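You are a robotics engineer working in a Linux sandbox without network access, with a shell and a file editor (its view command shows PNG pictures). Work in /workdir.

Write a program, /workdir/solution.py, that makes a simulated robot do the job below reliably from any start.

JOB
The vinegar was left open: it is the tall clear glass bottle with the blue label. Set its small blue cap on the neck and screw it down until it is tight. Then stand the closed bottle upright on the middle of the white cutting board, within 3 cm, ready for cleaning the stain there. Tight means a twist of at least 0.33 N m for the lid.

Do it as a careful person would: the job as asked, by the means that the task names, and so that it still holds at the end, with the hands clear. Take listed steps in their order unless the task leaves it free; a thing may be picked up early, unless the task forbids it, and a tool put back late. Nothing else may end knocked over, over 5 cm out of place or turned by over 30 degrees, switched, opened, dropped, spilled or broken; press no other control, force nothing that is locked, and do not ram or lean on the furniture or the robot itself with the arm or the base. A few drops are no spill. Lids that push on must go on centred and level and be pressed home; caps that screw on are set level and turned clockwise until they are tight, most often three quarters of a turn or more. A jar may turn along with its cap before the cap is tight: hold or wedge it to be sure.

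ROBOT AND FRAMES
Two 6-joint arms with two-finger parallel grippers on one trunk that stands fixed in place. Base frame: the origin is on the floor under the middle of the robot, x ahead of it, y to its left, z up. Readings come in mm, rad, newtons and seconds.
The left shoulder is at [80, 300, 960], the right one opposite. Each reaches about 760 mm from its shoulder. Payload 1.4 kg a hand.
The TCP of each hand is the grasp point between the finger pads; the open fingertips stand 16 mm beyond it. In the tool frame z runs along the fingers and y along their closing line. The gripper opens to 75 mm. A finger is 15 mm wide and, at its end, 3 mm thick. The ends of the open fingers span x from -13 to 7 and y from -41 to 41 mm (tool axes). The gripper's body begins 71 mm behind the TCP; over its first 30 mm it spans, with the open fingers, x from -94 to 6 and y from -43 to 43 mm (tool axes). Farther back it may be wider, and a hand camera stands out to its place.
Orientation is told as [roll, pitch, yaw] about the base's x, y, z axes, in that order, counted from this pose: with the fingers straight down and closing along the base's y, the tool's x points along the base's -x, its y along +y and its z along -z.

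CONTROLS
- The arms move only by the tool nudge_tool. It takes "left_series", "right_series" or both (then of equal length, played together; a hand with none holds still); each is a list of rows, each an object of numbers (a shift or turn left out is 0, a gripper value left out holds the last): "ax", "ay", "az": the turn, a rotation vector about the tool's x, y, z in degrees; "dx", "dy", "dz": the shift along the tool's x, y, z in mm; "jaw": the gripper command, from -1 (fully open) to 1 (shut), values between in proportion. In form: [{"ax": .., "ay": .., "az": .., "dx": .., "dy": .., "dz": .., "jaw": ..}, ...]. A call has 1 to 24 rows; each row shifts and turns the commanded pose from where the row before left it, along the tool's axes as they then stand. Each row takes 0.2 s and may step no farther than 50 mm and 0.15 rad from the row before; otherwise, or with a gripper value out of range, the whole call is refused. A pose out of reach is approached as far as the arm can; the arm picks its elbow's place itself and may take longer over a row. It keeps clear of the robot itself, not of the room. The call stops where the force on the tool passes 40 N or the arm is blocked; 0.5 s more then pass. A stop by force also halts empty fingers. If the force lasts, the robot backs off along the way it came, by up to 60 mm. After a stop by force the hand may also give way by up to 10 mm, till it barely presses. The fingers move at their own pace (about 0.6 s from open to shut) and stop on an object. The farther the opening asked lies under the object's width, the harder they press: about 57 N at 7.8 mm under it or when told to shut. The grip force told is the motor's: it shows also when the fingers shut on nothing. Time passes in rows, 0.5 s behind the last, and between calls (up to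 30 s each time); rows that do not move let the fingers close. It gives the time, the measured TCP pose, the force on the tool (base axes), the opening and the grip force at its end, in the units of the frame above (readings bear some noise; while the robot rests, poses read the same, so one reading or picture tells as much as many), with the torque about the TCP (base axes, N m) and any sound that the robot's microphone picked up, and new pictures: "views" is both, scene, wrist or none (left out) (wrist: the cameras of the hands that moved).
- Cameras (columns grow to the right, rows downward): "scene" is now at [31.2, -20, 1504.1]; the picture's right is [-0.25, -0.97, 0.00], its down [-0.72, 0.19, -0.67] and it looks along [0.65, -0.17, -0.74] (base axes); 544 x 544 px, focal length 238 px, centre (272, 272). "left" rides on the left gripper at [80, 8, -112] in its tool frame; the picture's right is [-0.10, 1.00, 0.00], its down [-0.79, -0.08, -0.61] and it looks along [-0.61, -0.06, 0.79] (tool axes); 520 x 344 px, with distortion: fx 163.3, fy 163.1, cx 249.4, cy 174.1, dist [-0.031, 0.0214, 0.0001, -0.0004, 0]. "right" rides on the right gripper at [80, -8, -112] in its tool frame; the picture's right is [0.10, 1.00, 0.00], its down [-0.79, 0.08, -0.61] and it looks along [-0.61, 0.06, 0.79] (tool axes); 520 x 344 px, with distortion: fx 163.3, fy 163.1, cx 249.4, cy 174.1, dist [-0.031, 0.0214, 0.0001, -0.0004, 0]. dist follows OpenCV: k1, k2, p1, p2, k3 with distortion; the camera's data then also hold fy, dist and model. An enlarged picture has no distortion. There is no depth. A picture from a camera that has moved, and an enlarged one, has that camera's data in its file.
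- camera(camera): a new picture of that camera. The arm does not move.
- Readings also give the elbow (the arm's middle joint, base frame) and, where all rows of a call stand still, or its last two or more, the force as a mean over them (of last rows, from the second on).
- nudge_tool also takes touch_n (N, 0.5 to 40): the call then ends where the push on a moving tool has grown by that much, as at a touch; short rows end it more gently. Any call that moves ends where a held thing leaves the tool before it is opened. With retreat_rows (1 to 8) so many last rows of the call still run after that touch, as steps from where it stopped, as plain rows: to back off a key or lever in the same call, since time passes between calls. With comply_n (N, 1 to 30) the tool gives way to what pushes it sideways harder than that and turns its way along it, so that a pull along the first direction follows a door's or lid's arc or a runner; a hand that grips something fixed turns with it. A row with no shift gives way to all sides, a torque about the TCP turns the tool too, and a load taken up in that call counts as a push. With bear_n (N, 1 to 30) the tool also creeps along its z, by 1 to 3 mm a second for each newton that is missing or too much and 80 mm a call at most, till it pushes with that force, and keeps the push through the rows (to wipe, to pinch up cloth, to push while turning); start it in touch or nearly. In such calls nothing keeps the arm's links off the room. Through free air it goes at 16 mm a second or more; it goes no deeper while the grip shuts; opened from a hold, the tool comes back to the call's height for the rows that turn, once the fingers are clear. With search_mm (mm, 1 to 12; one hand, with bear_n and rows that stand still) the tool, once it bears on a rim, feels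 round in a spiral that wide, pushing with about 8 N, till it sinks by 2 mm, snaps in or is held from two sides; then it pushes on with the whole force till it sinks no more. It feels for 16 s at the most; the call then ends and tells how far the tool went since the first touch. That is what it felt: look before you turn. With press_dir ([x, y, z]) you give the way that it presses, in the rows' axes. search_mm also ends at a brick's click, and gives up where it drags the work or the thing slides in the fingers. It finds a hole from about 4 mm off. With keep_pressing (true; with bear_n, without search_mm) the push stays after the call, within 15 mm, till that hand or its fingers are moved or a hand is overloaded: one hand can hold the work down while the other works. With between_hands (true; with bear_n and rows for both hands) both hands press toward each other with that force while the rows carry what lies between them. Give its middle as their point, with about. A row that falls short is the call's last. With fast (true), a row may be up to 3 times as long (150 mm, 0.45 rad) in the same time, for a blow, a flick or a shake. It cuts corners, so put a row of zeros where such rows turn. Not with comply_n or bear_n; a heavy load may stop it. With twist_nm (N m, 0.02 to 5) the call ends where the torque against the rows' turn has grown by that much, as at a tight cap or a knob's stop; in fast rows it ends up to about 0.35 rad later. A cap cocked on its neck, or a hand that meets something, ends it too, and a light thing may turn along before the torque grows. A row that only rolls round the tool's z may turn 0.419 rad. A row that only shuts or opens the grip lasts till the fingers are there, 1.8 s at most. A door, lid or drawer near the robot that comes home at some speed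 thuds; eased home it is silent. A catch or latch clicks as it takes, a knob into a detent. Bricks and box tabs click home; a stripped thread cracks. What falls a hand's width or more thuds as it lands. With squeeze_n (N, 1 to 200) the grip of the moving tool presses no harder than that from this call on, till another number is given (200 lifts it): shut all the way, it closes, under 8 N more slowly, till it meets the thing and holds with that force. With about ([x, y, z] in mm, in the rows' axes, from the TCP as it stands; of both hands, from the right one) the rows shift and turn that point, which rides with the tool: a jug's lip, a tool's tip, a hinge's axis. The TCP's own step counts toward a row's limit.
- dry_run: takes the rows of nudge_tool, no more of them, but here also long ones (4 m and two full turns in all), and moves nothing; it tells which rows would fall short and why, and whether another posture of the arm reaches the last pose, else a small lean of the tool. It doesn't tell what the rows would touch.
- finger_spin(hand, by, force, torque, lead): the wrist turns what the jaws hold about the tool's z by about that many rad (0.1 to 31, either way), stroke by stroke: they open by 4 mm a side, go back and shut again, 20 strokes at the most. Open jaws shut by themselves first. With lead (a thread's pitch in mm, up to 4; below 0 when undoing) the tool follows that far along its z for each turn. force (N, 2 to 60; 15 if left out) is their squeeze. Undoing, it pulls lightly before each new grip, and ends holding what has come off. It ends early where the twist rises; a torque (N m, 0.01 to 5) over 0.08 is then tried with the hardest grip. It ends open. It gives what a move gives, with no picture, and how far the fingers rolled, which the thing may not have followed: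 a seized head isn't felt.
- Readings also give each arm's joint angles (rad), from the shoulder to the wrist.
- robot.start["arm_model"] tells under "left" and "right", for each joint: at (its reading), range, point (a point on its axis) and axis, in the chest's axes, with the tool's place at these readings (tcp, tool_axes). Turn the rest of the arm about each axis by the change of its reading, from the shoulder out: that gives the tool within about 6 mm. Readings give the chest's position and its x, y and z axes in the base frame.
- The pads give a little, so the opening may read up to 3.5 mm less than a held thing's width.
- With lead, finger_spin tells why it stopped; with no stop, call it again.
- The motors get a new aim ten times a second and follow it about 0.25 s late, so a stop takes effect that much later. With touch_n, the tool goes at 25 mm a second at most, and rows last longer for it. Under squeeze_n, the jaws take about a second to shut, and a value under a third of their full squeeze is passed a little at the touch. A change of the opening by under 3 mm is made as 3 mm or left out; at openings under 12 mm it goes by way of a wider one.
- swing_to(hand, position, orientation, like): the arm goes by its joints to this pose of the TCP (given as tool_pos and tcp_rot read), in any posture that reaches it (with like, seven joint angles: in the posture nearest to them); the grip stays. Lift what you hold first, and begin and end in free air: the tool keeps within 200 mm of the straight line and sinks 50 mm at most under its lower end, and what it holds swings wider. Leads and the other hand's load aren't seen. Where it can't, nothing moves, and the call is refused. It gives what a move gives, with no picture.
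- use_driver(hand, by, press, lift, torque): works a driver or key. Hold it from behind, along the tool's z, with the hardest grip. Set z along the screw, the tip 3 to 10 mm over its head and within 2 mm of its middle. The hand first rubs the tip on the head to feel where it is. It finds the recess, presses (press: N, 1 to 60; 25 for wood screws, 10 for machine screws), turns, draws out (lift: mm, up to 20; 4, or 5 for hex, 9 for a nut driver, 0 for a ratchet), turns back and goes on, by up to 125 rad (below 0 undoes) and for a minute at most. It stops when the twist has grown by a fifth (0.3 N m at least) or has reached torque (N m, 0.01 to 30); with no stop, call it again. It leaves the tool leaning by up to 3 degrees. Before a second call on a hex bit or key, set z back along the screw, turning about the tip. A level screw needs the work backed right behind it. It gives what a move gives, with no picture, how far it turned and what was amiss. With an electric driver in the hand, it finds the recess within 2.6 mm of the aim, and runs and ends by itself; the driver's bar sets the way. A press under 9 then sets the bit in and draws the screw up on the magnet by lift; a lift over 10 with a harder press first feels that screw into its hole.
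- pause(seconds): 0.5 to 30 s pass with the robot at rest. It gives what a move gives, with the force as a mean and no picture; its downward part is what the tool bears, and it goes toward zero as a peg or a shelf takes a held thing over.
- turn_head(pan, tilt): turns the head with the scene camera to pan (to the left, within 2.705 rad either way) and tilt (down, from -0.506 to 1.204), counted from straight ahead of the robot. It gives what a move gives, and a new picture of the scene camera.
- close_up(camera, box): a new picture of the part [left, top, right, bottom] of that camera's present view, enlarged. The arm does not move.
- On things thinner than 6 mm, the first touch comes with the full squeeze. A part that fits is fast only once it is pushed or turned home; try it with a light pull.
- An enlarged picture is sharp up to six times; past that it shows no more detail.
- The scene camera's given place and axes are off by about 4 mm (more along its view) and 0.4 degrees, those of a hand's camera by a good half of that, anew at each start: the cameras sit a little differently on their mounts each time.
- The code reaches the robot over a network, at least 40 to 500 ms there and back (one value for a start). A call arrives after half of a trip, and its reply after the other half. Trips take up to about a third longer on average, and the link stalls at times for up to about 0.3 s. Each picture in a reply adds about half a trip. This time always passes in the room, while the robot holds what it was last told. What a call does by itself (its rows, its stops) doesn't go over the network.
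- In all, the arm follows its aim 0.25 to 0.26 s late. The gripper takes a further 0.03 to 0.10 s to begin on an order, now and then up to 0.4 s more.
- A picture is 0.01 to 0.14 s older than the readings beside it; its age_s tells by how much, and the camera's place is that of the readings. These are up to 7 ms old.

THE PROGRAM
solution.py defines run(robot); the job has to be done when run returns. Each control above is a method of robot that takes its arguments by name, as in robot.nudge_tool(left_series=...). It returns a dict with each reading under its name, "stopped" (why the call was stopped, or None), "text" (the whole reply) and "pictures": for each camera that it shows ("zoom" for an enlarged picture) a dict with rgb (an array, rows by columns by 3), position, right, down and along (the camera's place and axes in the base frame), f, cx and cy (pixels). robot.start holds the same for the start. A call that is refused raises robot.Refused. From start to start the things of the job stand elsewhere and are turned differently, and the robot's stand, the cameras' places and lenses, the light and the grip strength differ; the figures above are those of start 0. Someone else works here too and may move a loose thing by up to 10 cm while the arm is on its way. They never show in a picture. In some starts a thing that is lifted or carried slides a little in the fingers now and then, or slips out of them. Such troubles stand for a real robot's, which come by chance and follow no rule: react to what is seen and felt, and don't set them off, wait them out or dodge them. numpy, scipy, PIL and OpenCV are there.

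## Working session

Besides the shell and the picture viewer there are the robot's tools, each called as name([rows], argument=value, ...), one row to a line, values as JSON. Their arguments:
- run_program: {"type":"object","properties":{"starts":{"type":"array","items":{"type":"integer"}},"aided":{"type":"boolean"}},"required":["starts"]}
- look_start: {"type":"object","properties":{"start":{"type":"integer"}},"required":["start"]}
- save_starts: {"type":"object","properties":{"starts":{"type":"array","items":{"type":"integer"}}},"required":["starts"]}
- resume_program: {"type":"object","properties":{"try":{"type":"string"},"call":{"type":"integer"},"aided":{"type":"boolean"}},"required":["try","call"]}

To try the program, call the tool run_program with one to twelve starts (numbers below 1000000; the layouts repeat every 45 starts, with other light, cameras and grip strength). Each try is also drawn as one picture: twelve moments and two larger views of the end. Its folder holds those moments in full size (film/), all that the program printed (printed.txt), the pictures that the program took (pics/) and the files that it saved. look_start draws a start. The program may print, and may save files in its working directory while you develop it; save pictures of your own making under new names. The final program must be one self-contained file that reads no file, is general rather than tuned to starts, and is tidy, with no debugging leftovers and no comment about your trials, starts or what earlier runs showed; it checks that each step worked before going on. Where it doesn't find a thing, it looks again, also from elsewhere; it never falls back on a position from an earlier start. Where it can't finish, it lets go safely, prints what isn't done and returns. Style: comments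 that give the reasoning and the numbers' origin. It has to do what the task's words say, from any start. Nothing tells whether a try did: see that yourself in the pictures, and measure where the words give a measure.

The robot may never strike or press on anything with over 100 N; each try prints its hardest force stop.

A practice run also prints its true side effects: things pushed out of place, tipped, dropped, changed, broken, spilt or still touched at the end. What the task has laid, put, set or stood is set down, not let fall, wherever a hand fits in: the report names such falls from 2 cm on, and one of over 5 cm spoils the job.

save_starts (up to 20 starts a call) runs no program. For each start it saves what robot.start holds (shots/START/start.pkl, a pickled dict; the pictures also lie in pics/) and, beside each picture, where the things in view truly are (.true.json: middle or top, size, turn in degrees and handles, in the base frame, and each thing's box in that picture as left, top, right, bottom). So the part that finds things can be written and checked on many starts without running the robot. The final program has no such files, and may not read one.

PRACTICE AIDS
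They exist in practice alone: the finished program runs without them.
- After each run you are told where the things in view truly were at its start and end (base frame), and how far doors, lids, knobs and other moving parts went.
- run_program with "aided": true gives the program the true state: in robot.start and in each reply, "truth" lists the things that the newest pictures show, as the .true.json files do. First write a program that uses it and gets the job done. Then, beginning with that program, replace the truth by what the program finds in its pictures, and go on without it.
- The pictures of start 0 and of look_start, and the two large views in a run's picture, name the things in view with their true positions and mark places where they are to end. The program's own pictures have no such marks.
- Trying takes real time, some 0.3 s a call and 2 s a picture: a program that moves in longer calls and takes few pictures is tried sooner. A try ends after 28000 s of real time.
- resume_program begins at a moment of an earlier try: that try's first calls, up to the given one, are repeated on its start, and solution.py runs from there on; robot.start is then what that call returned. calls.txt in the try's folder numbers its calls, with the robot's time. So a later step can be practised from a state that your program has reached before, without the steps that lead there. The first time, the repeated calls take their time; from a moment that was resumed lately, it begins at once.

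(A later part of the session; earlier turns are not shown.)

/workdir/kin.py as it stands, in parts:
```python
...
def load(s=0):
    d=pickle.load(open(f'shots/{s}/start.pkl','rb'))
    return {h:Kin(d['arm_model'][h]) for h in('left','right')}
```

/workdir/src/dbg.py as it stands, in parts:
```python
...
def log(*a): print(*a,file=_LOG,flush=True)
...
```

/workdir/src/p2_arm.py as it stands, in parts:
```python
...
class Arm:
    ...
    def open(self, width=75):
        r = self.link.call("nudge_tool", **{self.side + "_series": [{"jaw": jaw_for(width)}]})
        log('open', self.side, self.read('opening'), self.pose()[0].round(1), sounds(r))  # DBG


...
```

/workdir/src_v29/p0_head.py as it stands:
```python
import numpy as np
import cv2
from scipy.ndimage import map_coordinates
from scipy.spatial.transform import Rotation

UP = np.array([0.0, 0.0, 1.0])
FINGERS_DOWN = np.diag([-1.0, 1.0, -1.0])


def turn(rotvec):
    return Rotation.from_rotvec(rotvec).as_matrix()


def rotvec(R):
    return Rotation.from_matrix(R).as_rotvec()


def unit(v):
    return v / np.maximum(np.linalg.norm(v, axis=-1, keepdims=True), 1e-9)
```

View /tmp/m.png

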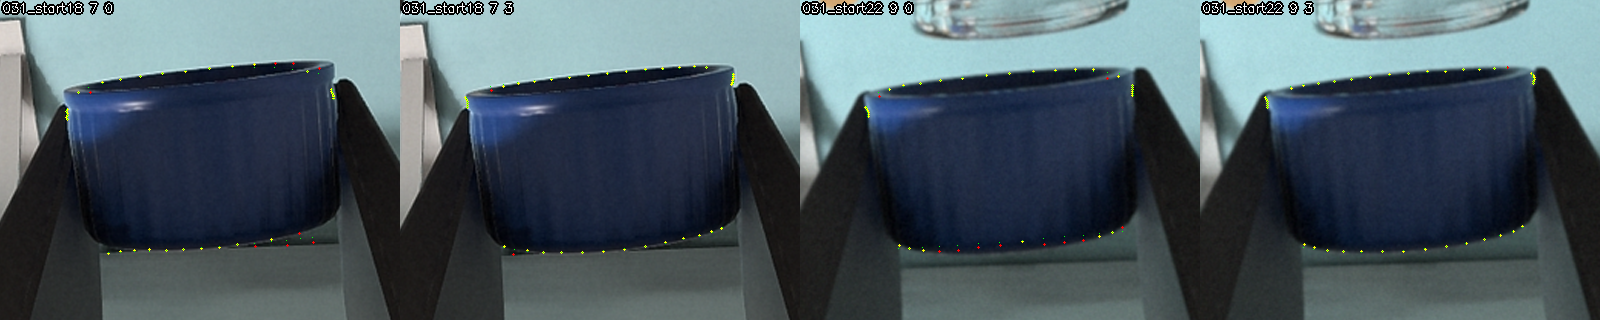

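```bash
cd /workdir; cat > /tmp/a.py <<'E'
import pickle,numpy as np,glob
np.set_printoptions(precision=1,suppress=True,linewidth=200)
FR=np.array([3.6, 12, 9, 7.5, 4.5, 5])*1e-3
for f in sorted(glob.glob('runs/03[01]*/moves.pkl')):
    M=pickle.load(open(f,'rb')); out=[]
    for side in('left','right'):
        m=[m for m in M if m['side']==side and m['push']==0 and abs(m['load'])<1 and m['n']>1 and m['o']>45]
        W=np.array([x['way'] for x in m]); D=np.array([x['goal']-x['q0'] for x in m]); lag=np.array([x['cmd']-x['q'] for x in m])
        big=np.abs(D)>0.03; small=(np.abs(D)<0.02)&(W!=0)
        fr=np.array([np.median((lag*W)[big[:,j],j]) for j in range(6)])*1e3
        fs=np.array([np.median((lag*W)[small[:,j],j]) if small[:,j].any() else np.nan for j in range(6)])*1e3
        out.append(f'{fr} s{fs[1:4]}')
    print(f[5:-10].ljust(12),*out)
E
python3 /tmp/a.py
```

```text
030_start1   [3.9 8.3 7.3 6.6 9.2 4.4] s[26.4  3.6 16.6] [ 3.5 10.1  6.5  7.   6.6  4.1] s[nan 6.1 nan]
030_start11  [ 4.5  9.5  6.6 10.3  9.   5.2] s[13.3  9.5  2.3] [ 2.6 14.8 11.9  9.9  6.9  5.1] s[14.   8.4  9. ]
030_start12  [ 2.9 11.3  8.6  7.9  5.   5.5] s[13.9  3.1  4.6] [3.7 9.2 8.5 6.7 4.7 4.8] s[ 7.9 13.   4.1]
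030_start14  [ 5.6 12.9  9.9  9.   6.4  6. ] s[12.2  6.1  4.5] [ 2.9 10.8 10.3 10.4  7.   4.5] s[13.3 10.9  6.4]
030_start15  [3.3 9.3 9.8 7.4 5.5 4.5] s[10.   5.1  1.7] [ 4.2 12.8  8.4 10.3  5.2  3.1] s[16.8 10.4  4. ]
030_start3   [ 3.1 11.7 11.3 11.3  7.   4.6] s[13.5  6.8  6.1] [3.4 8.8 6.2 6.3 7.  5.6] s[12.9 11.2  8.6]
030_start7   [ 2.2 12.3 10.5 11.8  5.9  7. ] s[14.3  0.3  2.3] [ 1.7 10.   8.9  6.4  7.   4.1] s[11.9 11.  -0.8]
030_start8   [ 4.2 10.7  8.6  7.2  7.6  5.4] s[13.9  7.6  8.5] [ 3.  10.3  8.4  7.   6.9  4.8] s[14.3 10.2  4. ]
031_start16  [ 2.8 11.4 12.   9.2  5.5  4.7] s[13.1  5.9  5.4] [ 2.6 13.2  7.8  8.8  6.4  5.9] s[13.3 10.1  6.4]
031_start17  [ 3.9 11.2  9.1  8.4  6.3  4.4] s[ 9.   9.7 -1.6] [ 4.8 11.2 13.7 12.7  9.   4. ] s[14.1 11.8  5.3]
031_start18  [ 4.1 11.4  9.4  9.8  6.1  4. ] s[12.6  6.9  6.4] [ 4.2 13.4  9.8  9.9  5.4  2.4] s[14.1 11.3  3.9]
031_start20  [ 1.8 11.   8.   9.6  4.4  3.6] s[18.4 14.1  2.2] [ 3.8 10.2  9.2  5.9  6.5  6.4] s[nan 9.3 5. ]
031_start21  [ 2.3 12.   7.9  8.1  5.1  6.9] s[14.6  9.1  8.7] [ 3.5 14.9 10.4  7.7  4.5  4.3] s[11.4  7.2  8.8]
031_start22  [ 2.3 11.5  7.8  9.6  5.4  4.5] s[13.5  8.4  6.1] [ 5.2 12.2 10.8  5.5  5.9  6.5] s[14.2  9.1  5.6]
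031_start23  [ 3.6  9.6  8.3 11.7  7.3  5.4] s[nan nan nan] [ 3.9 10.1  8.9  8.2  7.2  4.4] s[nan  9. nan]
031_start25  [2.8 9.1 5.3 7.2 6.1 5. ] s[13.8  5.8  6.4] [ 3.1 10.5  8.2  8.2  7.1  3.8] s[nan 5.5 4.2]
031_start26  [ 2.6 12.3  8.9 10.2  3.3  4.7] s[11.9  1.1  8.9] [5.2 9.9 7.2 6.5 8.1 5.8] s[15.5  8.4 10.5]
031_start27  [ 2.  11.4  9.1  9.5  1.8  5.7] s[17.4 16.1  7.8] [ 4.4 10.6  7.   6.   5.1  2.8] s[nan 8.1 4.1]
031_start29  [ 1.6 11.  10.5  9.1  5.   6.1] s[14.2  2.7  9.5] [ 4.  13.1  8.   7.7  8.4  1.8] s[15.   8.8 -3.6]
031_start30  [ 2.6 11.4 12.1  7.9  2.3  5.4] s[14.  13.2 10.2] [ 3.4 11.9  8.1  8.   7.9  4.8] s[13.1 10.4 -2.4]
```

```bash
cd /workdir; cat > moved.py <<'E'
import re,glob,json,sys,numpy as np
for d in sorted(sum((glob.glob(f'runs/{a}_*') for a in sys.argv[1:]),[])):
    T=json.load(open(d+'/pics/000_scene.true.json')) if glob.glob(d+'/pics/000_scene.true.json') else json.load(open(f"shots/{int(d.split('start')[1])%45}/pics/000_scene.true.json")); T=T if isinstance(T,list) else T['things']
    last={o['name'][:3]:np.array(o['centre']) for o in T if o['name'] in('condiment bottle','plastic board') or o['name']=='lid' and o['size'][0]<40}
    out=[]
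    for l in open(d+'/log.txt'):
        if 'TRUE' not in l: continue
        tag=l.split('TRUE ')[1].split('(')[0].strip()
        for m in re.finditer(r"\('(\w+)', \[([^\]]*)\]",l):
            p=np.array(m[2].split(','),float); k=m[1]
            if k in last and np.linalg.norm((p-last[k])[:2])>7 and tag not in('carried','above','lifted') and not(k=='lid' and (p[2]>1000 or tag=='survey' and last[k][2]>870)): out.append(f'{tag}:{k}{(p-last[k]).astype(int)}')
            last[k]=p
    print(d[5:],*out)
E
python3 moved.py 028 029 030 031
```

```text
028_start0
028_start24
028_start31
028_start34
029_start1 setback:con[ -7  35 -85] setback:lid[   2  238 -240]
029_start24
029_start3 setback:con[-1 10  0]
029_start34
029_start5 setback:con[-20  12 -15] setback:con[-30   0 -17]
029_start7 picked:con[-11  -8   0] setback:con[  2  41 -85] setback:lid[   1  186 -240]
029_start8
029_start9
030_start1
030_start11
030_start12
030_start14
030_start15
030_start3
030_start7
030_start8
031_start16
031_start17
031_start18
031_start20
031_start21
031_start22
031_start23
031_start25
031_start26 picked:lid[-8  3 19]
031_start27
031_start29
031_start30
```

```bash
cd /workdir; ls; wc -l src/*; cat mk.py; cat /tmp/ed.py
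```

```text
arm0.py
cal1.py
cal2.py
cam.py
devlib.py
dv.py
e1.py
e2.py
e2r.py
e3r.py
ev.sh
ev2.sh
fits.py
g1.py
jl.py
jl2.py
jl3.py
kin.py
lg.sh
manh.py
mk.py
mont.py
moved.py
ov.py
pics
plan.py
reach.py
reach2.py
runs
sc.py
sc2.py
shots
solution.py
src
src_old
src_v29
start0
t1.py
t2.py
tab.py
vis.py
x4.py
x5.py
x6.py
x7.py
x8.py
xm.py
   29 src/dbg.py
   21 src/p0_head.py
  175 src/p1_view.py
  288 src/p2_arm.py
   93 src/p3_scene.py
  491 src/p4_job.py
 1097 total
import sys,pickle
src=''.join(open(f).read() for f in ['src/p0_head.py','src/dbg.py','src/p1_view.py','src/p2_arm.py','src/p3_scene.py','src/p4_job.py'])
if len(sys.argv)>1:
    b=pickle.load(open(f'runs/{sys.argv[1]}/states.pkl','rb'))[sys.argv[2]]
    body=open(sys.argv[3]).read() if len(sys.argv)>3 else 'def go(job): job.work()\n'
    src+='\nSTATE=%r\n'%b+body+'def run(robot):\n    try: go(restore(robot))\n    finally: dump()\n'
open('solution.py','w').write(src); compile(src,'s','exec')
import re
def sub(f,a,b,n=1):
    s=open(f).read(); assert s.count(a)>=1,(f,a); assert n==0 or s.count(a)==n,(f,a,s.count(a)); open(f,'w').write(s.replace(a,b))
def between(f,a,b,new):
    s=open(f).read(); i=s.index(a); j=s.index(b,i) if b else len(s); open(f,'w').write(s[:i]+new+s[j:])
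V,A,S,J='src/p1_view.py','src/p2_arm.py','src/p3_scene.py','src/p4_job.py'
```

```bash
cd /workdir; cat src/p0_head.py src/dbg.py src/p1_view.py
```

```text
import numpy as np
import cv2
from scipy.linalg import block_diag
from scipy.ndimage import map_coordinates
from scipy.spatial.transform import Rotation

UP = np.array([0.0, 0.0, 1.0])
FINGERS_DOWN = np.diag([-1.0, 1.0, -1.0])


def turn(rotvec):
    return Rotation.from_rotvec(rotvec).as_matrix()


def rotvec(R):
    return Rotation.from_matrix(R).as_rotvec()


def unit(v):
    return v / np.maximum(np.linalg.norm(v, axis=-1, keepdims=True), 1e-9)


import pickle
np.set_printoptions(precision=2,suppress=True,linewidth=200)
_LOG=open('log.txt','w'); FITS=[]; SCENES=[]; STATES={}; MOVES=[]
def log(*a): print(*a,file=_LOG,flush=True)
def sounds(r): return [l for l in r['text'].split('\n') if not l.startswith(('time_s','left_','right_','chest','head pan','left joints allow','right joints allow','scene','truth','taken')) and 'picture' not in l] or ''
def movelog(a,p,R,miss):
    MOVES.append(dict(a.rec,q=a.joints(),J=a.as_read.forward(a.joints())[2],p=p))
    p1,R1=a.pose(); r=a.link.reading; z=R1[:,2]
    log(f"{a.link.calls} {r['time_s']:.0f}s {a.side[0]}",p1.round(0),'h%.0f l%.0f'%(np.degrees(np.arctan2(z[1],z[0])),np.degrees(np.arccos(-z[2]))),'e',(p1-p).round(1),'a',np.degrees(rotvec(R1@R.T)).round(1),'ld %.1f'%a.load,'Fz',a.read('ft_force')[2],'Tz',a.read('torque')[2],'o',a.read('opening'),'el %.2f'%a.read('joint angles')[3] if a.read('joint angles')[3]<0.75 else '','MISS %.0f'%miss if miss>1 else '',sounds(r))
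def tr(link,tag=''):
    if not link.reading.get('truth'): return
    T=link.call('camera',camera='scene')['truth']
    log('   TRUE',tag,*[(o['name'][:3],o['centre'],o['yaw'],o['tilt']) for o in T if o['name'] in('condiment bottle','plastic board') or o['name']=='lid' and o['size'][0]<40])
def pack(v): return dict(v.__dict__,rgb=v.rgb.astype(np.uint8))
def dump():
    pickle.dump(MOVES,open('moves.pkl','wb'))
    pickle.dump([(t,pack(v),*r) for t,v,*r in FITS],open('fits.pkl','wb')); pickle.dump([(t,pack(v)) for t,v in SCENES],open('scenes.pkl','wb'))
def ck(job,tag):
    arm=lambda a:{k:(v.__dict__ if isinstance(v,Chain) else v) for k,v in a.__dict__.items() if k not in('link','wide','rec')}
    STATES[str(job.link.calls)]=pickle.dumps(dict(calls=job.link.calls,left=arm(job.left),right=arm(job.right),job={k:v for k,v in job.__dict__.items() if k not in('link','left','right')}|{'lifted':None}))
    log('== CK',tag,'call',job.link.calls); pickle.dump(STATES,open('states.pkl','wb'))
def restore(robot):
    s=pickle.loads(STATE); job=Job.__new__(Job); job.__dict__.update(s['job']); job.link=Link(robot); job.link.calls=s['calls']
    for side in('left','right'):
        a=Arm.__new__(Arm); a.__dict__.update(s[side]); a.link=job.link; setattr(job,side,a)
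        for k in('as_read','actual'):
            c=Chain.__new__(Chain); c.__dict__=s[side][k]; setattr(a,k,c)
    return job

class View:
    """A picture and its camera. (R, t) takes the camera from where it is read to where it is."""

    def __init__(self, pic, R=np.eye(3), t=np.zeros(3)):
        self.rgb = np.asarray(pic["rgb"], np.float32)
        self.size = np.array(self.rgb.shape[1::-1])
        self.eye = R @ np.array(pic["position"], float) + t
        axes = np.array([pic["right"], pic["down"], pic["along"]], float)
        self.axes = Rotation.from_matrix(axes).as_matrix() @ R.T
        self.f = np.array([pic["f"], pic.get("fy") or pic["f"]], float)
        self.centre = np.array([pic["cx"], pic["cy"]], float)
        dist = pic.get("dist")
        self.k = None if dist is None else np.array(dist, float)[[0, 1, 4]]

    def _stretch(self, r2):
        return 1 + r2 * (self.k[0] + r2 * (self.k[1] + r2 * self.k[2]))

    def project(self, points):
        X = (np.asarray(points) - self.eye) @ self.axes.T
        d = X[..., :2] / np.maximum(X[..., 2:], 1.0)
        if self.k is not None:
            d = d * self._stretch((d * d).sum(-1, keepdims=True))
        return d * self.f + self.centre

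    def rays(self, pixels):
        d = (np.asarray(pixels) - self.centre) / self.f
        if self.k is not None:
            r = np.linspace(0.001, 2.2, 200)
            g = self._stretch(r * r)
            d = d / np.interp(np.linalg.norm(d, axis=-1, keepdims=True), r * g, g)
        return unit(np.concatenate([d, np.ones_like(d[..., :1])], -1) @ self.axes)

    def px_per_mm(self, point):
        return self.f[0] / max((point - self.eye) @ self.axes[2], 1.0)


def sample(image, pixels):
    return map_coordinates(image, [pixels[..., 1] - 0.5, pixels[..., 0] - 0.5], order=1)


def arc(r, h, start, end, n=14):
    return [(r, a, h) for a in np.radians(np.linspace(start, end, n + 1))]


def flank(r, side, h0, h1, n=10):
    return [(r, side * np.pi / 2, h) for h in np.linspace(h0, h1, n + 1)]


def cap_top(height):
    """height: of the eye over the cap's middle"""
    return arc(CT, CH, 115, 245) if height > CH else arc(CT, CH, 65, -65)


def screwed_cap_edges(height):
    return [flank(CR, 1, -6, 6), cap_top(height), flank(CR, -1, 6, -6)]


def cap_edges(height):
    return [arc(CB, -CH, -65, 65)] + screwed_cap_edges(height)


def seated_cap_edges(height):
    return [arc(CB, -CH, -65, 65), flank(LIP, 1, -8.3, -6.9, 6), cap_top(height), flank(LIP, -1, -6.9, -8.3, 6)]


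def held_cap_edges(height):
    rim = arc(CB, -CH, -65, 65) if height > -CH else arc(CB, -CH, -115, -245)
    return [rim] + seated_cap_edges(height)[1:]


def ring_edges(height):
    low, high = (RO, RI) if height > 0 else (14.6, RO)
    return [arc(low, -RH, -65, 65), flank(RO, 1, -RH * 0.7, RH * 0.7), arc(high, RH, 65, -65),
            flank(RO, -1, RH * 0.7, -RH * 0.7)]

LIP = 15.8
CT, CH, CB, CR = 14.6, 8.8, 15.6, 15.6
RO, RI, RH = 15.42, 13.7, 2.05


def trace(view, edges, centres, axis=UP):
    """Where the edges of a round thing at each of the centres lie in the picture: points, outward normals"""
    centres = np.atleast_2d(centres)
    to_eye = view.eye - centres
    front = unit(to_eye - (to_eye @ axis)[:, None] * axis)[:, None]
    side = np.cross(axis, front)
    points, normals = [], []
    for edge in edges:
        r, a, h = np.array(edge).T[..., None]
        u = view.project(centres[:, None] + r * np.cos(a) * front + r * np.sin(a) * side + h * axis)
        d = unit(u[:, 1:] - u[:, :-1])
        points.append((u[:, 1:] + u[:, :-1]) / 2)
        normals.append(np.stack([-d[..., 1], d[..., 0]], -1))
    return points, normals


def blueness(rgb):
    """0 for grey, white and the turquoise wall, 1 for the cap's blue, in light or shade."""
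    return np.clip((rgb[..., 2] - rgb[..., 1]) / (rgb[..., 2] + 25) / 0.35, 0, 1)


def slopes(image, sigma):
    gy, gx = np.gradient(cv2.GaussianBlur(image, (0, 0), sigma))
    norm = np.hypot(gx, gy) + 0.06 / sigma
    return gx / norm, gy / norm


def search(view, shape, centres, grain, axes=(UP,), near=False):
    """Scores each centre by how well blue gives way to other colours along all its edges"""
    mid = centres.mean(0)
    sigma = max(0.8, 0.6 * grain * view.px_per_mm(mid))
    rgb = cv2.GaussianBlur(view.rgb, (0, 0), 0.8)
    maps = [slopes(blueness(rgb) * 0.5 + np.clip((rgb[..., 2] - rgb[..., 1]) / 80, 0, 1) * 0.5, sigma)]
    if near and shape is not ring_edges:
        maps.append(slopes(1 - np.sqrt(np.minimum(rgb.mean(2), 100) / 100), sigma))
    score = np.ones((len(axes), len(centres)))
    for row, axis in zip(score, axes):
        edges = [e[::2] for e in shape((view.eye - mid) @ axis)]
        for u, n in zip(*trace(view, edges, centres, axis)):
            part = np.max([-(sample(gx, u) * n[..., 0] + sample(gy, u) * n[..., 1]) for gx, gy in maps], 0).mean(1)
            row *= (np.maximum(part, 0.15 * near) + 0.05) ** (1 / len(edges))
    return score


def frustum(view, near, spread, depth, grain):
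    """Places round `near`: across the line of sight in steps of grain"""
    ray = near - view.eye
    a = unit(np.cross(view.axes[1], ray))
    b = unit(np.cross(ray, a))
    s = np.arange(-spread, spread + 0.01, grain)
    step = np.linalg.norm(ray) * grain / 20
    d = np.arange(-np.ceil(depth / step), np.ceil(depth / step) + 0.5) * step
    A, B, D = [g.reshape(-1, 1) for g in np.meshgrid(s, s, d)]
    return view.eye + (ray + A * a + B * b) * (1 + D / np.linalg.norm(ray))


def refine(view, shape, centre, axis, shifts, turns, dbg=None):
    """Draws the model's edges onto the picture's."""
    scale = view.px_per_mm(centre)
    rgb = cv2.GaussianBlur(view.rgb, (0, 0), max(0.8, 0.15 * scale))
    edges = shape((view.eye - centre) @ axis)
    ways = block_diag(shifts, turns)

    def placed(x):
        return centre + (x @ ways)[:3], turn((x @ ways)[3:]) @ axis

    def model(x):
        u, n = trace(view, edges, *placed(x))
        return np.concatenate(u, 1)[0], np.concatenate(n, 1)[0]

    x, eye = np.zeros(len(ways)), np.eye(len(ways))
    for reach in (1.6, 1.0, 0.6, 0.5):
        u, n = model(x)
        offs = np.arange(-reach * scale - 1.5, reach * scale + 1.6, 0.25)
        line = u[:, None] + n[:, None] * offs[:, None]
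        colour = np.stack([sample(rgb[..., i], line) for i in range(3)], -1)
        drop = colour[:, :-4] - colour[:, 4:]
        inside = (blueness(colour[:, :-4]) > 0.3) | (colour[:, :-4].mean(-1) < 50) & (drop.sum(-1) < 0)
        bluer = np.maximum(drop[..., 2] - drop[..., 1], 0)
        strength = (bluer + 0.25 * np.linalg.norm(drop, axis=-1) * inside) * np.exp(-0.5 * (offs[2:-2] / (reach * scale + 1)) ** 2)
        best = strength.argmax(1)
        seen = (best > 0) & (best < strength.shape[1] - 1) & (strength.max(1) > 1.5)
        found = u + n * offs[2:-2][best][:, None]
        for _ in range(4):
            u = model(x)[0]
            miss = ((found - u) * n).sum(1) / scale
            J = np.stack([((model(x + d)[0] - u) * n).sum(1) / scale / 0.001 for d in 0.001 * eye], 1)
            w = seen / (1 + (miss / (0.25 * reach + 0.3 / scale)) ** 2) ** 2
            x = x + np.linalg.solve((J.T * w) @ J + 0.05 * eye, (J.T * w) @ miss - 0.05 * x)
    good = seen & (np.abs(miss) < 0.3 + 0.5 / scale)
    parts = [g.mean() for g in np.split(good, np.cumsum([len(e) - 1 for e in edges])[:-1])]
    if dbg is not None:
        dbg.append((view, u, found, good, miss, [len(e) - 1 for e in edges]))
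    return *placed(x), np.array(parts)
```

```bash
cd /workdir; cat src/p2_arm.py
```

```text
def straight_edges(view):
    """The picture's straight edges, less the gripper's own"""
    rgb = 255 * (cv2.GaussianBlur(view.rgb, (0, 0), 0.6) / 255) ** 0.7
    finder = cv2.createLineSegmentDetector(cv2.LSD_REFINE_STD, 0.8, 0.6, 1.0)
    found = [np.zeros((0, 4))]
    for image in (rgb.mean(2), 128 + 3 * cv2.GaussianBlur(rgb[..., 0] - rgb[..., 1], (0, 0), 0.8)):
        lines = finder.detect(np.clip(image, 0, 255).astype(np.uint8))[0]
        if lines is not None:
            found.append(lines.reshape(-1, 4) + 0.5)
    lines = np.vstack(found)
    length = np.linalg.norm(lines[:, 2:] - lines[:, :2], axis=1)
    x, y = (((lines[:, :2] + lines[:, 2:]) / 2 - view.centre) / view.f).T
    own = (y > -0.2) & (np.abs(x) < np.interp(y, [-0.2, 0.25, 0.5, 0.75, 1.2], [0.36, 0.78, 0.78, 0.6, 0.45]))
    keep = (length > 15) & ~own
    a, b = view.rays(lines[keep, :2]), view.rays(lines[keep, 2:])
    return unit(np.cross(a, b)), unit(a + b), length[keep]


def attitude_error(view, span):
    normal, middle, length = straight_edges(view)
    noise = 0.003 + 0.3 / length

    def misses(R):
        across = np.sqrt(np.maximum(1 - (middle @ np.swapaxes(R, -1, -2)) ** 2, 0.05))
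        return normal @ np.swapaxes(R, -1, -2) / across, across

    steps = np.radians(np.arange(-span, span + 0.1))
    trials = turn(np.stack(np.meshgrid(steps, steps, steps), -1).reshape(-1, 3))
    nearest = np.abs(misses(trials)[0]).min(2)
    R = trials[(np.exp(-0.5 * (nearest / np.hypot(noise, 0.012)) ** 2) @ length).argmax()]
    each = np.arange(len(length))
    for i in range(12):
        miss, across = misses(R)
        axis = np.abs(miss).argmin(1)
        miss, sd = miss[each, axis], np.hypot(noise, 0.012 * 0.6 ** i)
        weight = 1 / (sd * (1 + (miss / sd) ** 2 / 2)) ** 2
        J = np.cross(normal, R[axis]) / across[each, axis, None]
        info = (J.T * weight) @ J + 100 * np.eye(3)
        R = R @ turn(-np.linalg.solve(info, (J.T * weight) @ miss))
    return rotvec(R), np.linalg.inv(info)


def finger_middle(view, p, R):
    """How far along the tool's y the picture shows the middle between the fingers, and how sure that is."""
    z, y = np.meshgrid(np.arange(-25, 13.0), np.arange(0, 65.05, 0.1), indexing="ij")
    light = np.sqrt(cv2.GaussianBlur(view.rgb.mean(2), (0, 0), 0.7))
    a, b = [np.maximum(np.diff(sample(light, view.project(p + np.stack([7 + 0 * y, s * y, z], -1) @ R.T))), 0) for s in (1, -1)]
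    shifts = np.arange(-120, 121)
    match = np.array([(a * np.roll(b, k, 1)).sum() for k in shifts]) / np.sqrt((a * a).sum() * (b * b).sum() + 1e-9)
    return 0.05 * shifts[match.argmax()], match.max()


def grip_axes(heading, lean):
    return turn(np.radians(heading) * UP) @ turn([0, -np.radians(lean), 0]) @ FINGERS_DOWN


def ahead(heading):
    return np.array([np.cos(np.radians(heading)), np.sin(np.radians(heading)), 0])


class Chain:
    """An arm's six joints, from robot.start["arm_model"]; `offset` is what the joints lie off their readings."""

    def __init__(self, start, side):
        model, axes, chest = start["arm_model"][side], np.array(start["chest axes"], float), start["chest position"]
        self.used = np.linalg.norm(model["axis"], axis=1) > 0.5
        self.rest = np.array(model["at"])[self.used]
        self.low, self.high = np.array(model["range"])[self.used].T
        self.points = np.array(model["point"])[self.used] @ axes + chest
        self.axes = unit(np.array(model["axis"])[self.used] @ axes)
        self.tcp = np.array(model["tcp"]) @ axes + chest
        self.tool = Rotation.from_matrix((np.array(model["tool_axes"]) @ axes).T).as_matrix()
        self.offset = np.zeros(6)

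    def forward(self, q):
        R, t, points, axes = np.eye(3), np.zeros(3), [], []
        for point, axis, step in zip(self.points, self.axes, turn(self.axes * (q + self.offset - self.rest)[:, None])):
            points.append(R @ point + t)
            axes.append(R @ axis)
            R, t = R @ step, t + R @ (point - step @ point)
        p = R @ self.tcp + t
        return p, R @ self.tool, np.vstack([np.cross(axes, p - np.array(points)).T, np.array(axes).T])

    def inverse(self, p, R, q, low=None):
        low = self.floor if low is None else low
        weight = np.array([1, 1, 1, 200, 200, 200.0])
        for _ in range(40):
            p1, R1, J = self.forward(q)
            miss, J = np.r_[p - p1, rotvec(R @ R1.T)] * weight, J * weight[:, None]
            dq = np.linalg.solve(J.T @ J + 25 * np.eye(6), J.T @ miss)
            stopped = (q + dq < low) | (q + dq > self.high)
            if stopped.any():
                dq, free = (np.clip(q + dq, low, self.high) - q) * stopped, J * ~stopped
                dq += np.linalg.solve(free.T @ free + 25 * np.eye(6), free.T @ (miss - J @ dq))
            if np.abs(dq).max() < 3e-5:
                break
            q = np.clip(q + dq * min(1, 0.3 / np.abs(dq).max()), low, self.high)
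        return q, np.linalg.norm(miss)

    @property
    def floor(self):
        return np.maximum(self.low, [-9, -9, ELBOW_STRAIGHT, -9, -9, -9])


ELBOW_STRAIGHT = 0.45
FRICTION = np.array([3.6, 12, 9, 7.5, 4.5, 5]) * 1e-3
LOAD_FRICTION = np.array([0.1, 0.2, 0.14, 0.03, 0.03, 0.03])
STIFFNESS = np.array([80, 80, 80, 10, 10, 10]) * 1e3


def wrench(down=0.0, twist=0.0):
    return np.array([0, 0, -down, 0, 0, 1000 * twist])


class Setback(Exception):
    """A step did not work"""


class Link:
    def __init__(self, robot):
        self.robot, self.reading = robot, dict(robot.start)
        self.calls = 0  # DBG

    def call(self, name, **arguments):
        try:
            reply = getattr(self.robot, name)(**arguments)
        except self.robot.Refused as refusal:
            raise Setback(f"{name} was refused: {refusal}") from None
        self.reading.update(reply)
        self.calls += 1  # DBG
        return reply

    def enlarge(self, camera, view, points):
        pixels = view.project(points)
        half = view.size / 2 * np.clip((np.ptp(pixels, axis=0) / view.size).max(), 1 / 6, 1)
        middle = np.clip((pixels.min(0) + pixels.max(0)) / 2, half, view.size - half)
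        box = [int(round(v)) for v in np.r_[middle - half, middle + half]]
        return self.call("close_up", camera=camera, box=box)["pictures"]["zoom"]


class Arm:
    def __init__(self, link, side):
        self.link, self.side = link, side
        self.as_read, self.actual = Chain(link.reading, side), Chain(link.reading, side)
        self.sights = []
        self.aim = self.read_pose()
        self.load = 0.0
        self.shift = np.zeros(3)
        self.middles = []

    def read(self, name):
        return self.link.reading[f"{self.side}_{name}"]

    def read_pose(self):
        R = Rotation.from_euler("xyz", self.read("tcp_rot")).as_matrix() @ FINGERS_DOWN
        return np.array(self.read("tool_pos"), float), R

    def joints(self):
        return self.as_read.inverse(*self.read_pose(), np.array(self.read("joint angles"))[self.as_read.used], self.as_read.low - 0.1)[0]

    def pose(self):
        p, R, _ = self.actual.forward(self.joints())
        return p + self.shift, R

    def bearing(self, point):
        d = point - self.actual.points[0]
        return np.degrees(np.arctan2(d[1], d[0]))

    def distance(self, points):
        return np.linalg.norm((points - self.actual.points[0])[..., :2], axis=-1)

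    def reaches(self, p, R, margin=0.1):
        q, miss = self.actual.inverse(p - self.shift, R, self.actual.rest)
        return miss < 1 and (q > self.actual.floor + margin).all() and (q < self.actual.high - margin).all()

    def view(self, pic):
        (p0, R0), (p, R) = self.read_pose(), self.pose()
        return View(pic, R @ R0.T, p - R @ R0.T @ p0 - R[:, 1] * np.median(self.middles or 0))

    def look(self):
        self.wide = self.link.call("camera", camera=self.side)["pictures"][self.side]
        return self.view(self.wide)

    def enlarge(self, points):
        return self.view(self.link.enlarge(self.side, self.view(self.wide), points))

    def calibrate(self, span=3):
        error, cov = attitude_error(self.look(), span)
        J = self.actual.forward(self.joints())[2][3:]
        self.sights.append((J, error + J @ self.actual.offset, np.linalg.inv(cov + np.radians(0.3) ** 2 * np.eye(3))))
        trust = np.ones(len(self.sights))
        for _ in range(8):
            A, b = np.diag(np.radians([0.7, 0.7, 0.7, 3, 3, 3]) ** -2.0), np.zeros(6)
            for w, (J, seen, info) in zip(trust, self.sights):
                A, b = A + w * J.T @ info @ J, b + w * J.T @ info @ seen
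            offset = np.linalg.solve(A, b)
            trust = [1 / (1 + (np.linalg.norm(seen - J @ offset) / 0.015) ** 2) for J, seen, _ in self.sights]
        self.actual.offset = offset
        middle, match = finger_middle(View(self.wide), *self.read_pose())
        if match > 0.65:
            self.middles.append(middle)
        log('cal', self.side, np.degrees(error), np.degrees(offset), 'mid %.2f %.2f' % (middle, match))  # DBG

    def commands(self, poses, push):
        q = self.joints()
        anchor, way, commands = q.copy(), np.zeros(6), []
        for (p, R), extra in zip(poses, np.broadcast_to(push, (len(poses), 6))):
            q, miss = self.actual.inverse(p - self.shift, R, q)
            if miss > 12:
                raise Setback(f"the {self.side} hand cannot reach {p.round()}")
            moved = np.abs(q - anchor) > 0.0012
            way[moved], anchor[moved] = np.sign(q - anchor)[moved], q[moved]
            give = self.actual.forward(q)[2].T @ (extra + wrench(down=-self.load)) / STIFFNESS
            lead = give + way * (FRICTION + LOAD_FRICTION * np.abs(give))
            commands.append(np.clip(q + lead, self.as_read.floor, self.as_read.high))
        self.miss = miss; self.rec = dict(side=self.side, q0=self.joints(), goal=q, way=way, n=len(poses), push=np.abs(push).max(), load=self.load, cmd=commands[-1], call=self.link.calls + 1, o=self.read('opening'))  # DBG
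        return commands

    def send(self, name, **arguments):
        stopped = self.link.call(name, **arguments)["stopped"]
        if stopped:
            self.aim = self.read_pose()
            log('STOP', self.link.reading['text'])  # DBG
            raise Setback(f"the {self.side} hand was stopped: {stopped}")

    def follow(self, poses, push=np.zeros(6), opening=None):
        rows, aim = [], self.aim
        for command in self.commands(poses, push):
            (p0, R0), (p1, R1, _) = aim, self.as_read.forward(command)
            w = rotvec(R0.T @ R1)
            n = int(max(np.linalg.norm(p1 - p0) / 48, np.linalg.norm(w) / 0.145)) + 1
            for k in range(n):
                step = np.r_[(R0 @ turn(w * k / n)).T @ (p1 - p0), np.degrees(w)] / n
                rows.append(dict(zip(("dx", "dy", "dz", "ax", "ay", "az"), map(float, step))))
            aim = p1, R1
        if opening is not None:
            rows[0]["jaw"] = jaw_for(opening)
        for i in range(0, len(rows), 24):
            self.send("nudge_tool", **{self.side + "_series": rows[i:i + 24]})
        self.aim = aim
        movelog(self, *poses[-1], self.miss)  # DBG

    def heave(self, p, R):
        command, like = self.commands([(p, R)], np.zeros(6))[0], np.zeros(7)
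        like[self.as_read.used] = command
        p1, R1, _ = self.as_read.forward(command)
        orientation = Rotation.from_matrix(R1 @ FINGERS_DOWN).as_euler("xyz")
        self.send("swing_to", hand=self.side, position=p1.tolist(), orientation=orientation.tolist(), like=like.tolist())
        self.aim = p1, R1
        movelog(self, p, R, self.miss)  # DBG
        return self.pose()[0] - p

    def line(self, p, R, step=35):
        p0, R0 = self.pose()
        w = rotvec(R0.T @ R)
        n = int(1.5 * max(np.linalg.norm(p - p0) / step, np.linalg.norm(w) / (step * 0.003), 3)) + 1
        f = np.arange(1, n + 1) / n
        return [(p0 + (p - p0) * s, R0 @ turn(w * s)) for s in f * f * (3 - 2 * f)]

    def move(self, p, R, step=35, **options):
        self.follow(self.line(p, R, step), **options)
        return self.pose()[0] - p

    def bear(self, sag):
        J = self.actual.forward(self.joints())[2][2]
        self.load += sag / (J * J / STIFFNESS).sum()

    def place(self, p, R, within=1.5, height=3.0, **options):
        for _ in range(4):
            miss = self.move(p, R, **options)
            if np.linalg.norm(miss[:2]) < within and abs(miss[2]) < height:
                break
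            self.bear(-0.3 * np.clip(miss[2], -10, 10))
        return miss

    def grip(self, force):
        r = self.link.call("nudge_tool", **{self.side + "_series": [{"jaw": 1}]}, squeeze_n=force)
        log('grip', self.side, self.read('opening'), self.read('gripper_force'), self.pose()[0].round(1), sounds(r))  # DBG
        return self.read("opening")

    def open(self, width=75):
        r = self.link.call("nudge_tool", **{self.side + "_series": [{"jaw": jaw_for(width)}]})
        log('open', self.side, self.read('opening'), self.pose()[0].round(1), sounds(r))  # DBG


def jaw_for(width):
    return float(1 - width / 37.5)
```

```bash
cd /workdir; cat src/p3_scene.py
```

```text
COUNTER = 850.0
SLAB = 30.0
RING_Z = 216.0
BOARD = np.array([300.0, 190.0, 11.0])


def level_grid(low, high, z, step):
    x, y = np.meshgrid(np.arange(low[0], high[0], step), np.arange(low[1], high[1], step), indexing="ij")
    return np.stack([x, y, np.full_like(x, z)], -1)


def brightness(view, points):
    return np.sqrt(sample(cv2.GaussianBlur(view.rgb.mean(2), (0, 0), 0.7), view.project(points)) / 255)


def find_edge(view):
    grid = level_grid((380, -450), (680, 350), COUNTER - SLAB, 2.0)
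    light = brightness(view, grid)
    return float(grid[3 + np.median(light[:-6] - light[6:], axis=1).argmax(), 0, 0])


def find_board(view, low, high):
    step = 3.0
    centre = (np.array(low) + high) / 2
    reach = np.linalg.norm(np.subtract(high, low)) / 2
    best = (0, None, None)
    half = np.round((BOARD[1::-1] + [8, 3]) / 2 / step).astype(int)
    for angle in np.radians(np.arange(-90, 90, 2.0)):
        R = turn(angle * UP)
        grid = level_grid((-reach, -reach), (reach, reach), COUNTER + BOARD[2] / 2, step) @ R.T + np.r_[centre, 0]
        light = brightness(view, grid).astype(np.float32)
        score = 1.0
        for axis in (0, 1):
            along = cv2.blur(light, (2 * half[1] - 8, 1) if axis == 0 else (1, 2 * half[0] - 8))
            rise = np.roll(along, -1, axis) + np.roll(along, -2, axis) - np.roll(along, 1, axis) - np.roll(along, 2, axis)
            score = score * np.maximum(np.roll(rise, half[axis], axis) / 2, 0) * np.maximum(-np.roll(rise, -half[axis], axis) / 2, 0)
        i = np.unravel_index(score.argmax(), score.shape)
        if score[i] ** 0.25 > best[0]:
            best = (float(score[i] ** 0.25), grid[i][:2], angle)
    log('  board score %.2f' % best[0])  # DBG
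    return best[1:] if best[0] > 0.25 else None


def bottle_outline(view, rings):
    """how strongly the picture changes across the outline of a bottle under each ring"""
    gy, gx = np.gradient(cv2.GaussianBlur(np.sqrt(view.rgb.mean(2) / 255), (0, 0), 1.5 * view.px_per_mm(rings.mean(0))))
    norm = np.hypot(gx, gy) + 0.006
    profile = [(33, -195), (33, -85), (16, -25)]
    r, h = [np.interp(np.linspace(0, 2, 21), [0, 1, 2], v) for v in zip(*profile)]
    edges = [[(a, s * np.pi / 2, b) for a, b in zip(r, h)] for s in (1, -1)] + [arc(32, -213, -60, 60, 8)]
    return np.mean([np.abs(sample(gx / norm, u) * n[..., 0] + sample(gy / norm, u) * n[..., 1]).mean(1) for u, n in zip(*trace(view, edges, rings))], 0)


def sightings(view, shape, low, high, z, count=4):
    grid = level_grid(low, high, z, 1.5).reshape(-1, 3)
    front = grid + 13 * unit((view.eye - grid) * [1, 1, 0])
    grid = grid[sample(blueness(cv2.GaussianBlur(view.rgb, (0, 0), 0.8)), view.project(front)) > 0.3]
    if not len(grid):
        return []
    score = search(view, shape, grid, 1.5)[0]
    found = []
    while len(found) < count and score.max() > 0.1:
        best = grid[score.argmax()]
        found.append((float(score.max()), best))
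        score[np.linalg.norm(grid - best, axis=1) < 25] = 0
    return found


def solid_blue(view, centre):
    spots = view.project(centre) + view.px_per_mm(centre) * (level_grid((-9, -9), (10, 10), 0, 3)[..., :2])
    return (sample(blueness(cv2.GaussianBlur(view.rgb, (0, 0), 0.8)), spots) > 0.4).mean()


def find_cap(view, low, high):
    found = [(score * solid_blue(view, c), c) for score, c in sightings(view, cap_edges, low, high, COUNTER + CAP_Z)]
    log('  cap scores', [round(f[0], 2) for f in found])  # DBG
    score, centre = max(found, key=lambda f: f[0], default=(0, None))
    return centre if score > 0.55 else None


def find_bottle(view, low, high, may_be_capped):
    found = [(score, c, False) for score, c in sightings(view, ring_edges, low, high, COUNTER + RING_Z)]
    if may_be_capped:
        found += [(score * solid_blue(view, c) * 1.2, c - 12 * UP, True) for score, c in sightings(view, screwed_cap_edges, low, high, COUNTER + RING_Z + 12)]
    found = [(score * bottle_outline(view, c[None])[0], c, capped) for score, c, capped in found]
    log('  bottle scores', [round(f[0], 2) for f in found])  # DBG
    score, ring, capped = max(found, key=lambda f: f[0], default=(0, None, False))
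    return (ring, capped) if score > 0.35 else (None, False)


def on_ray(view, point, rise):
    return point + (view.eye - point) * rise / (view.eye[2] - point[2])
```

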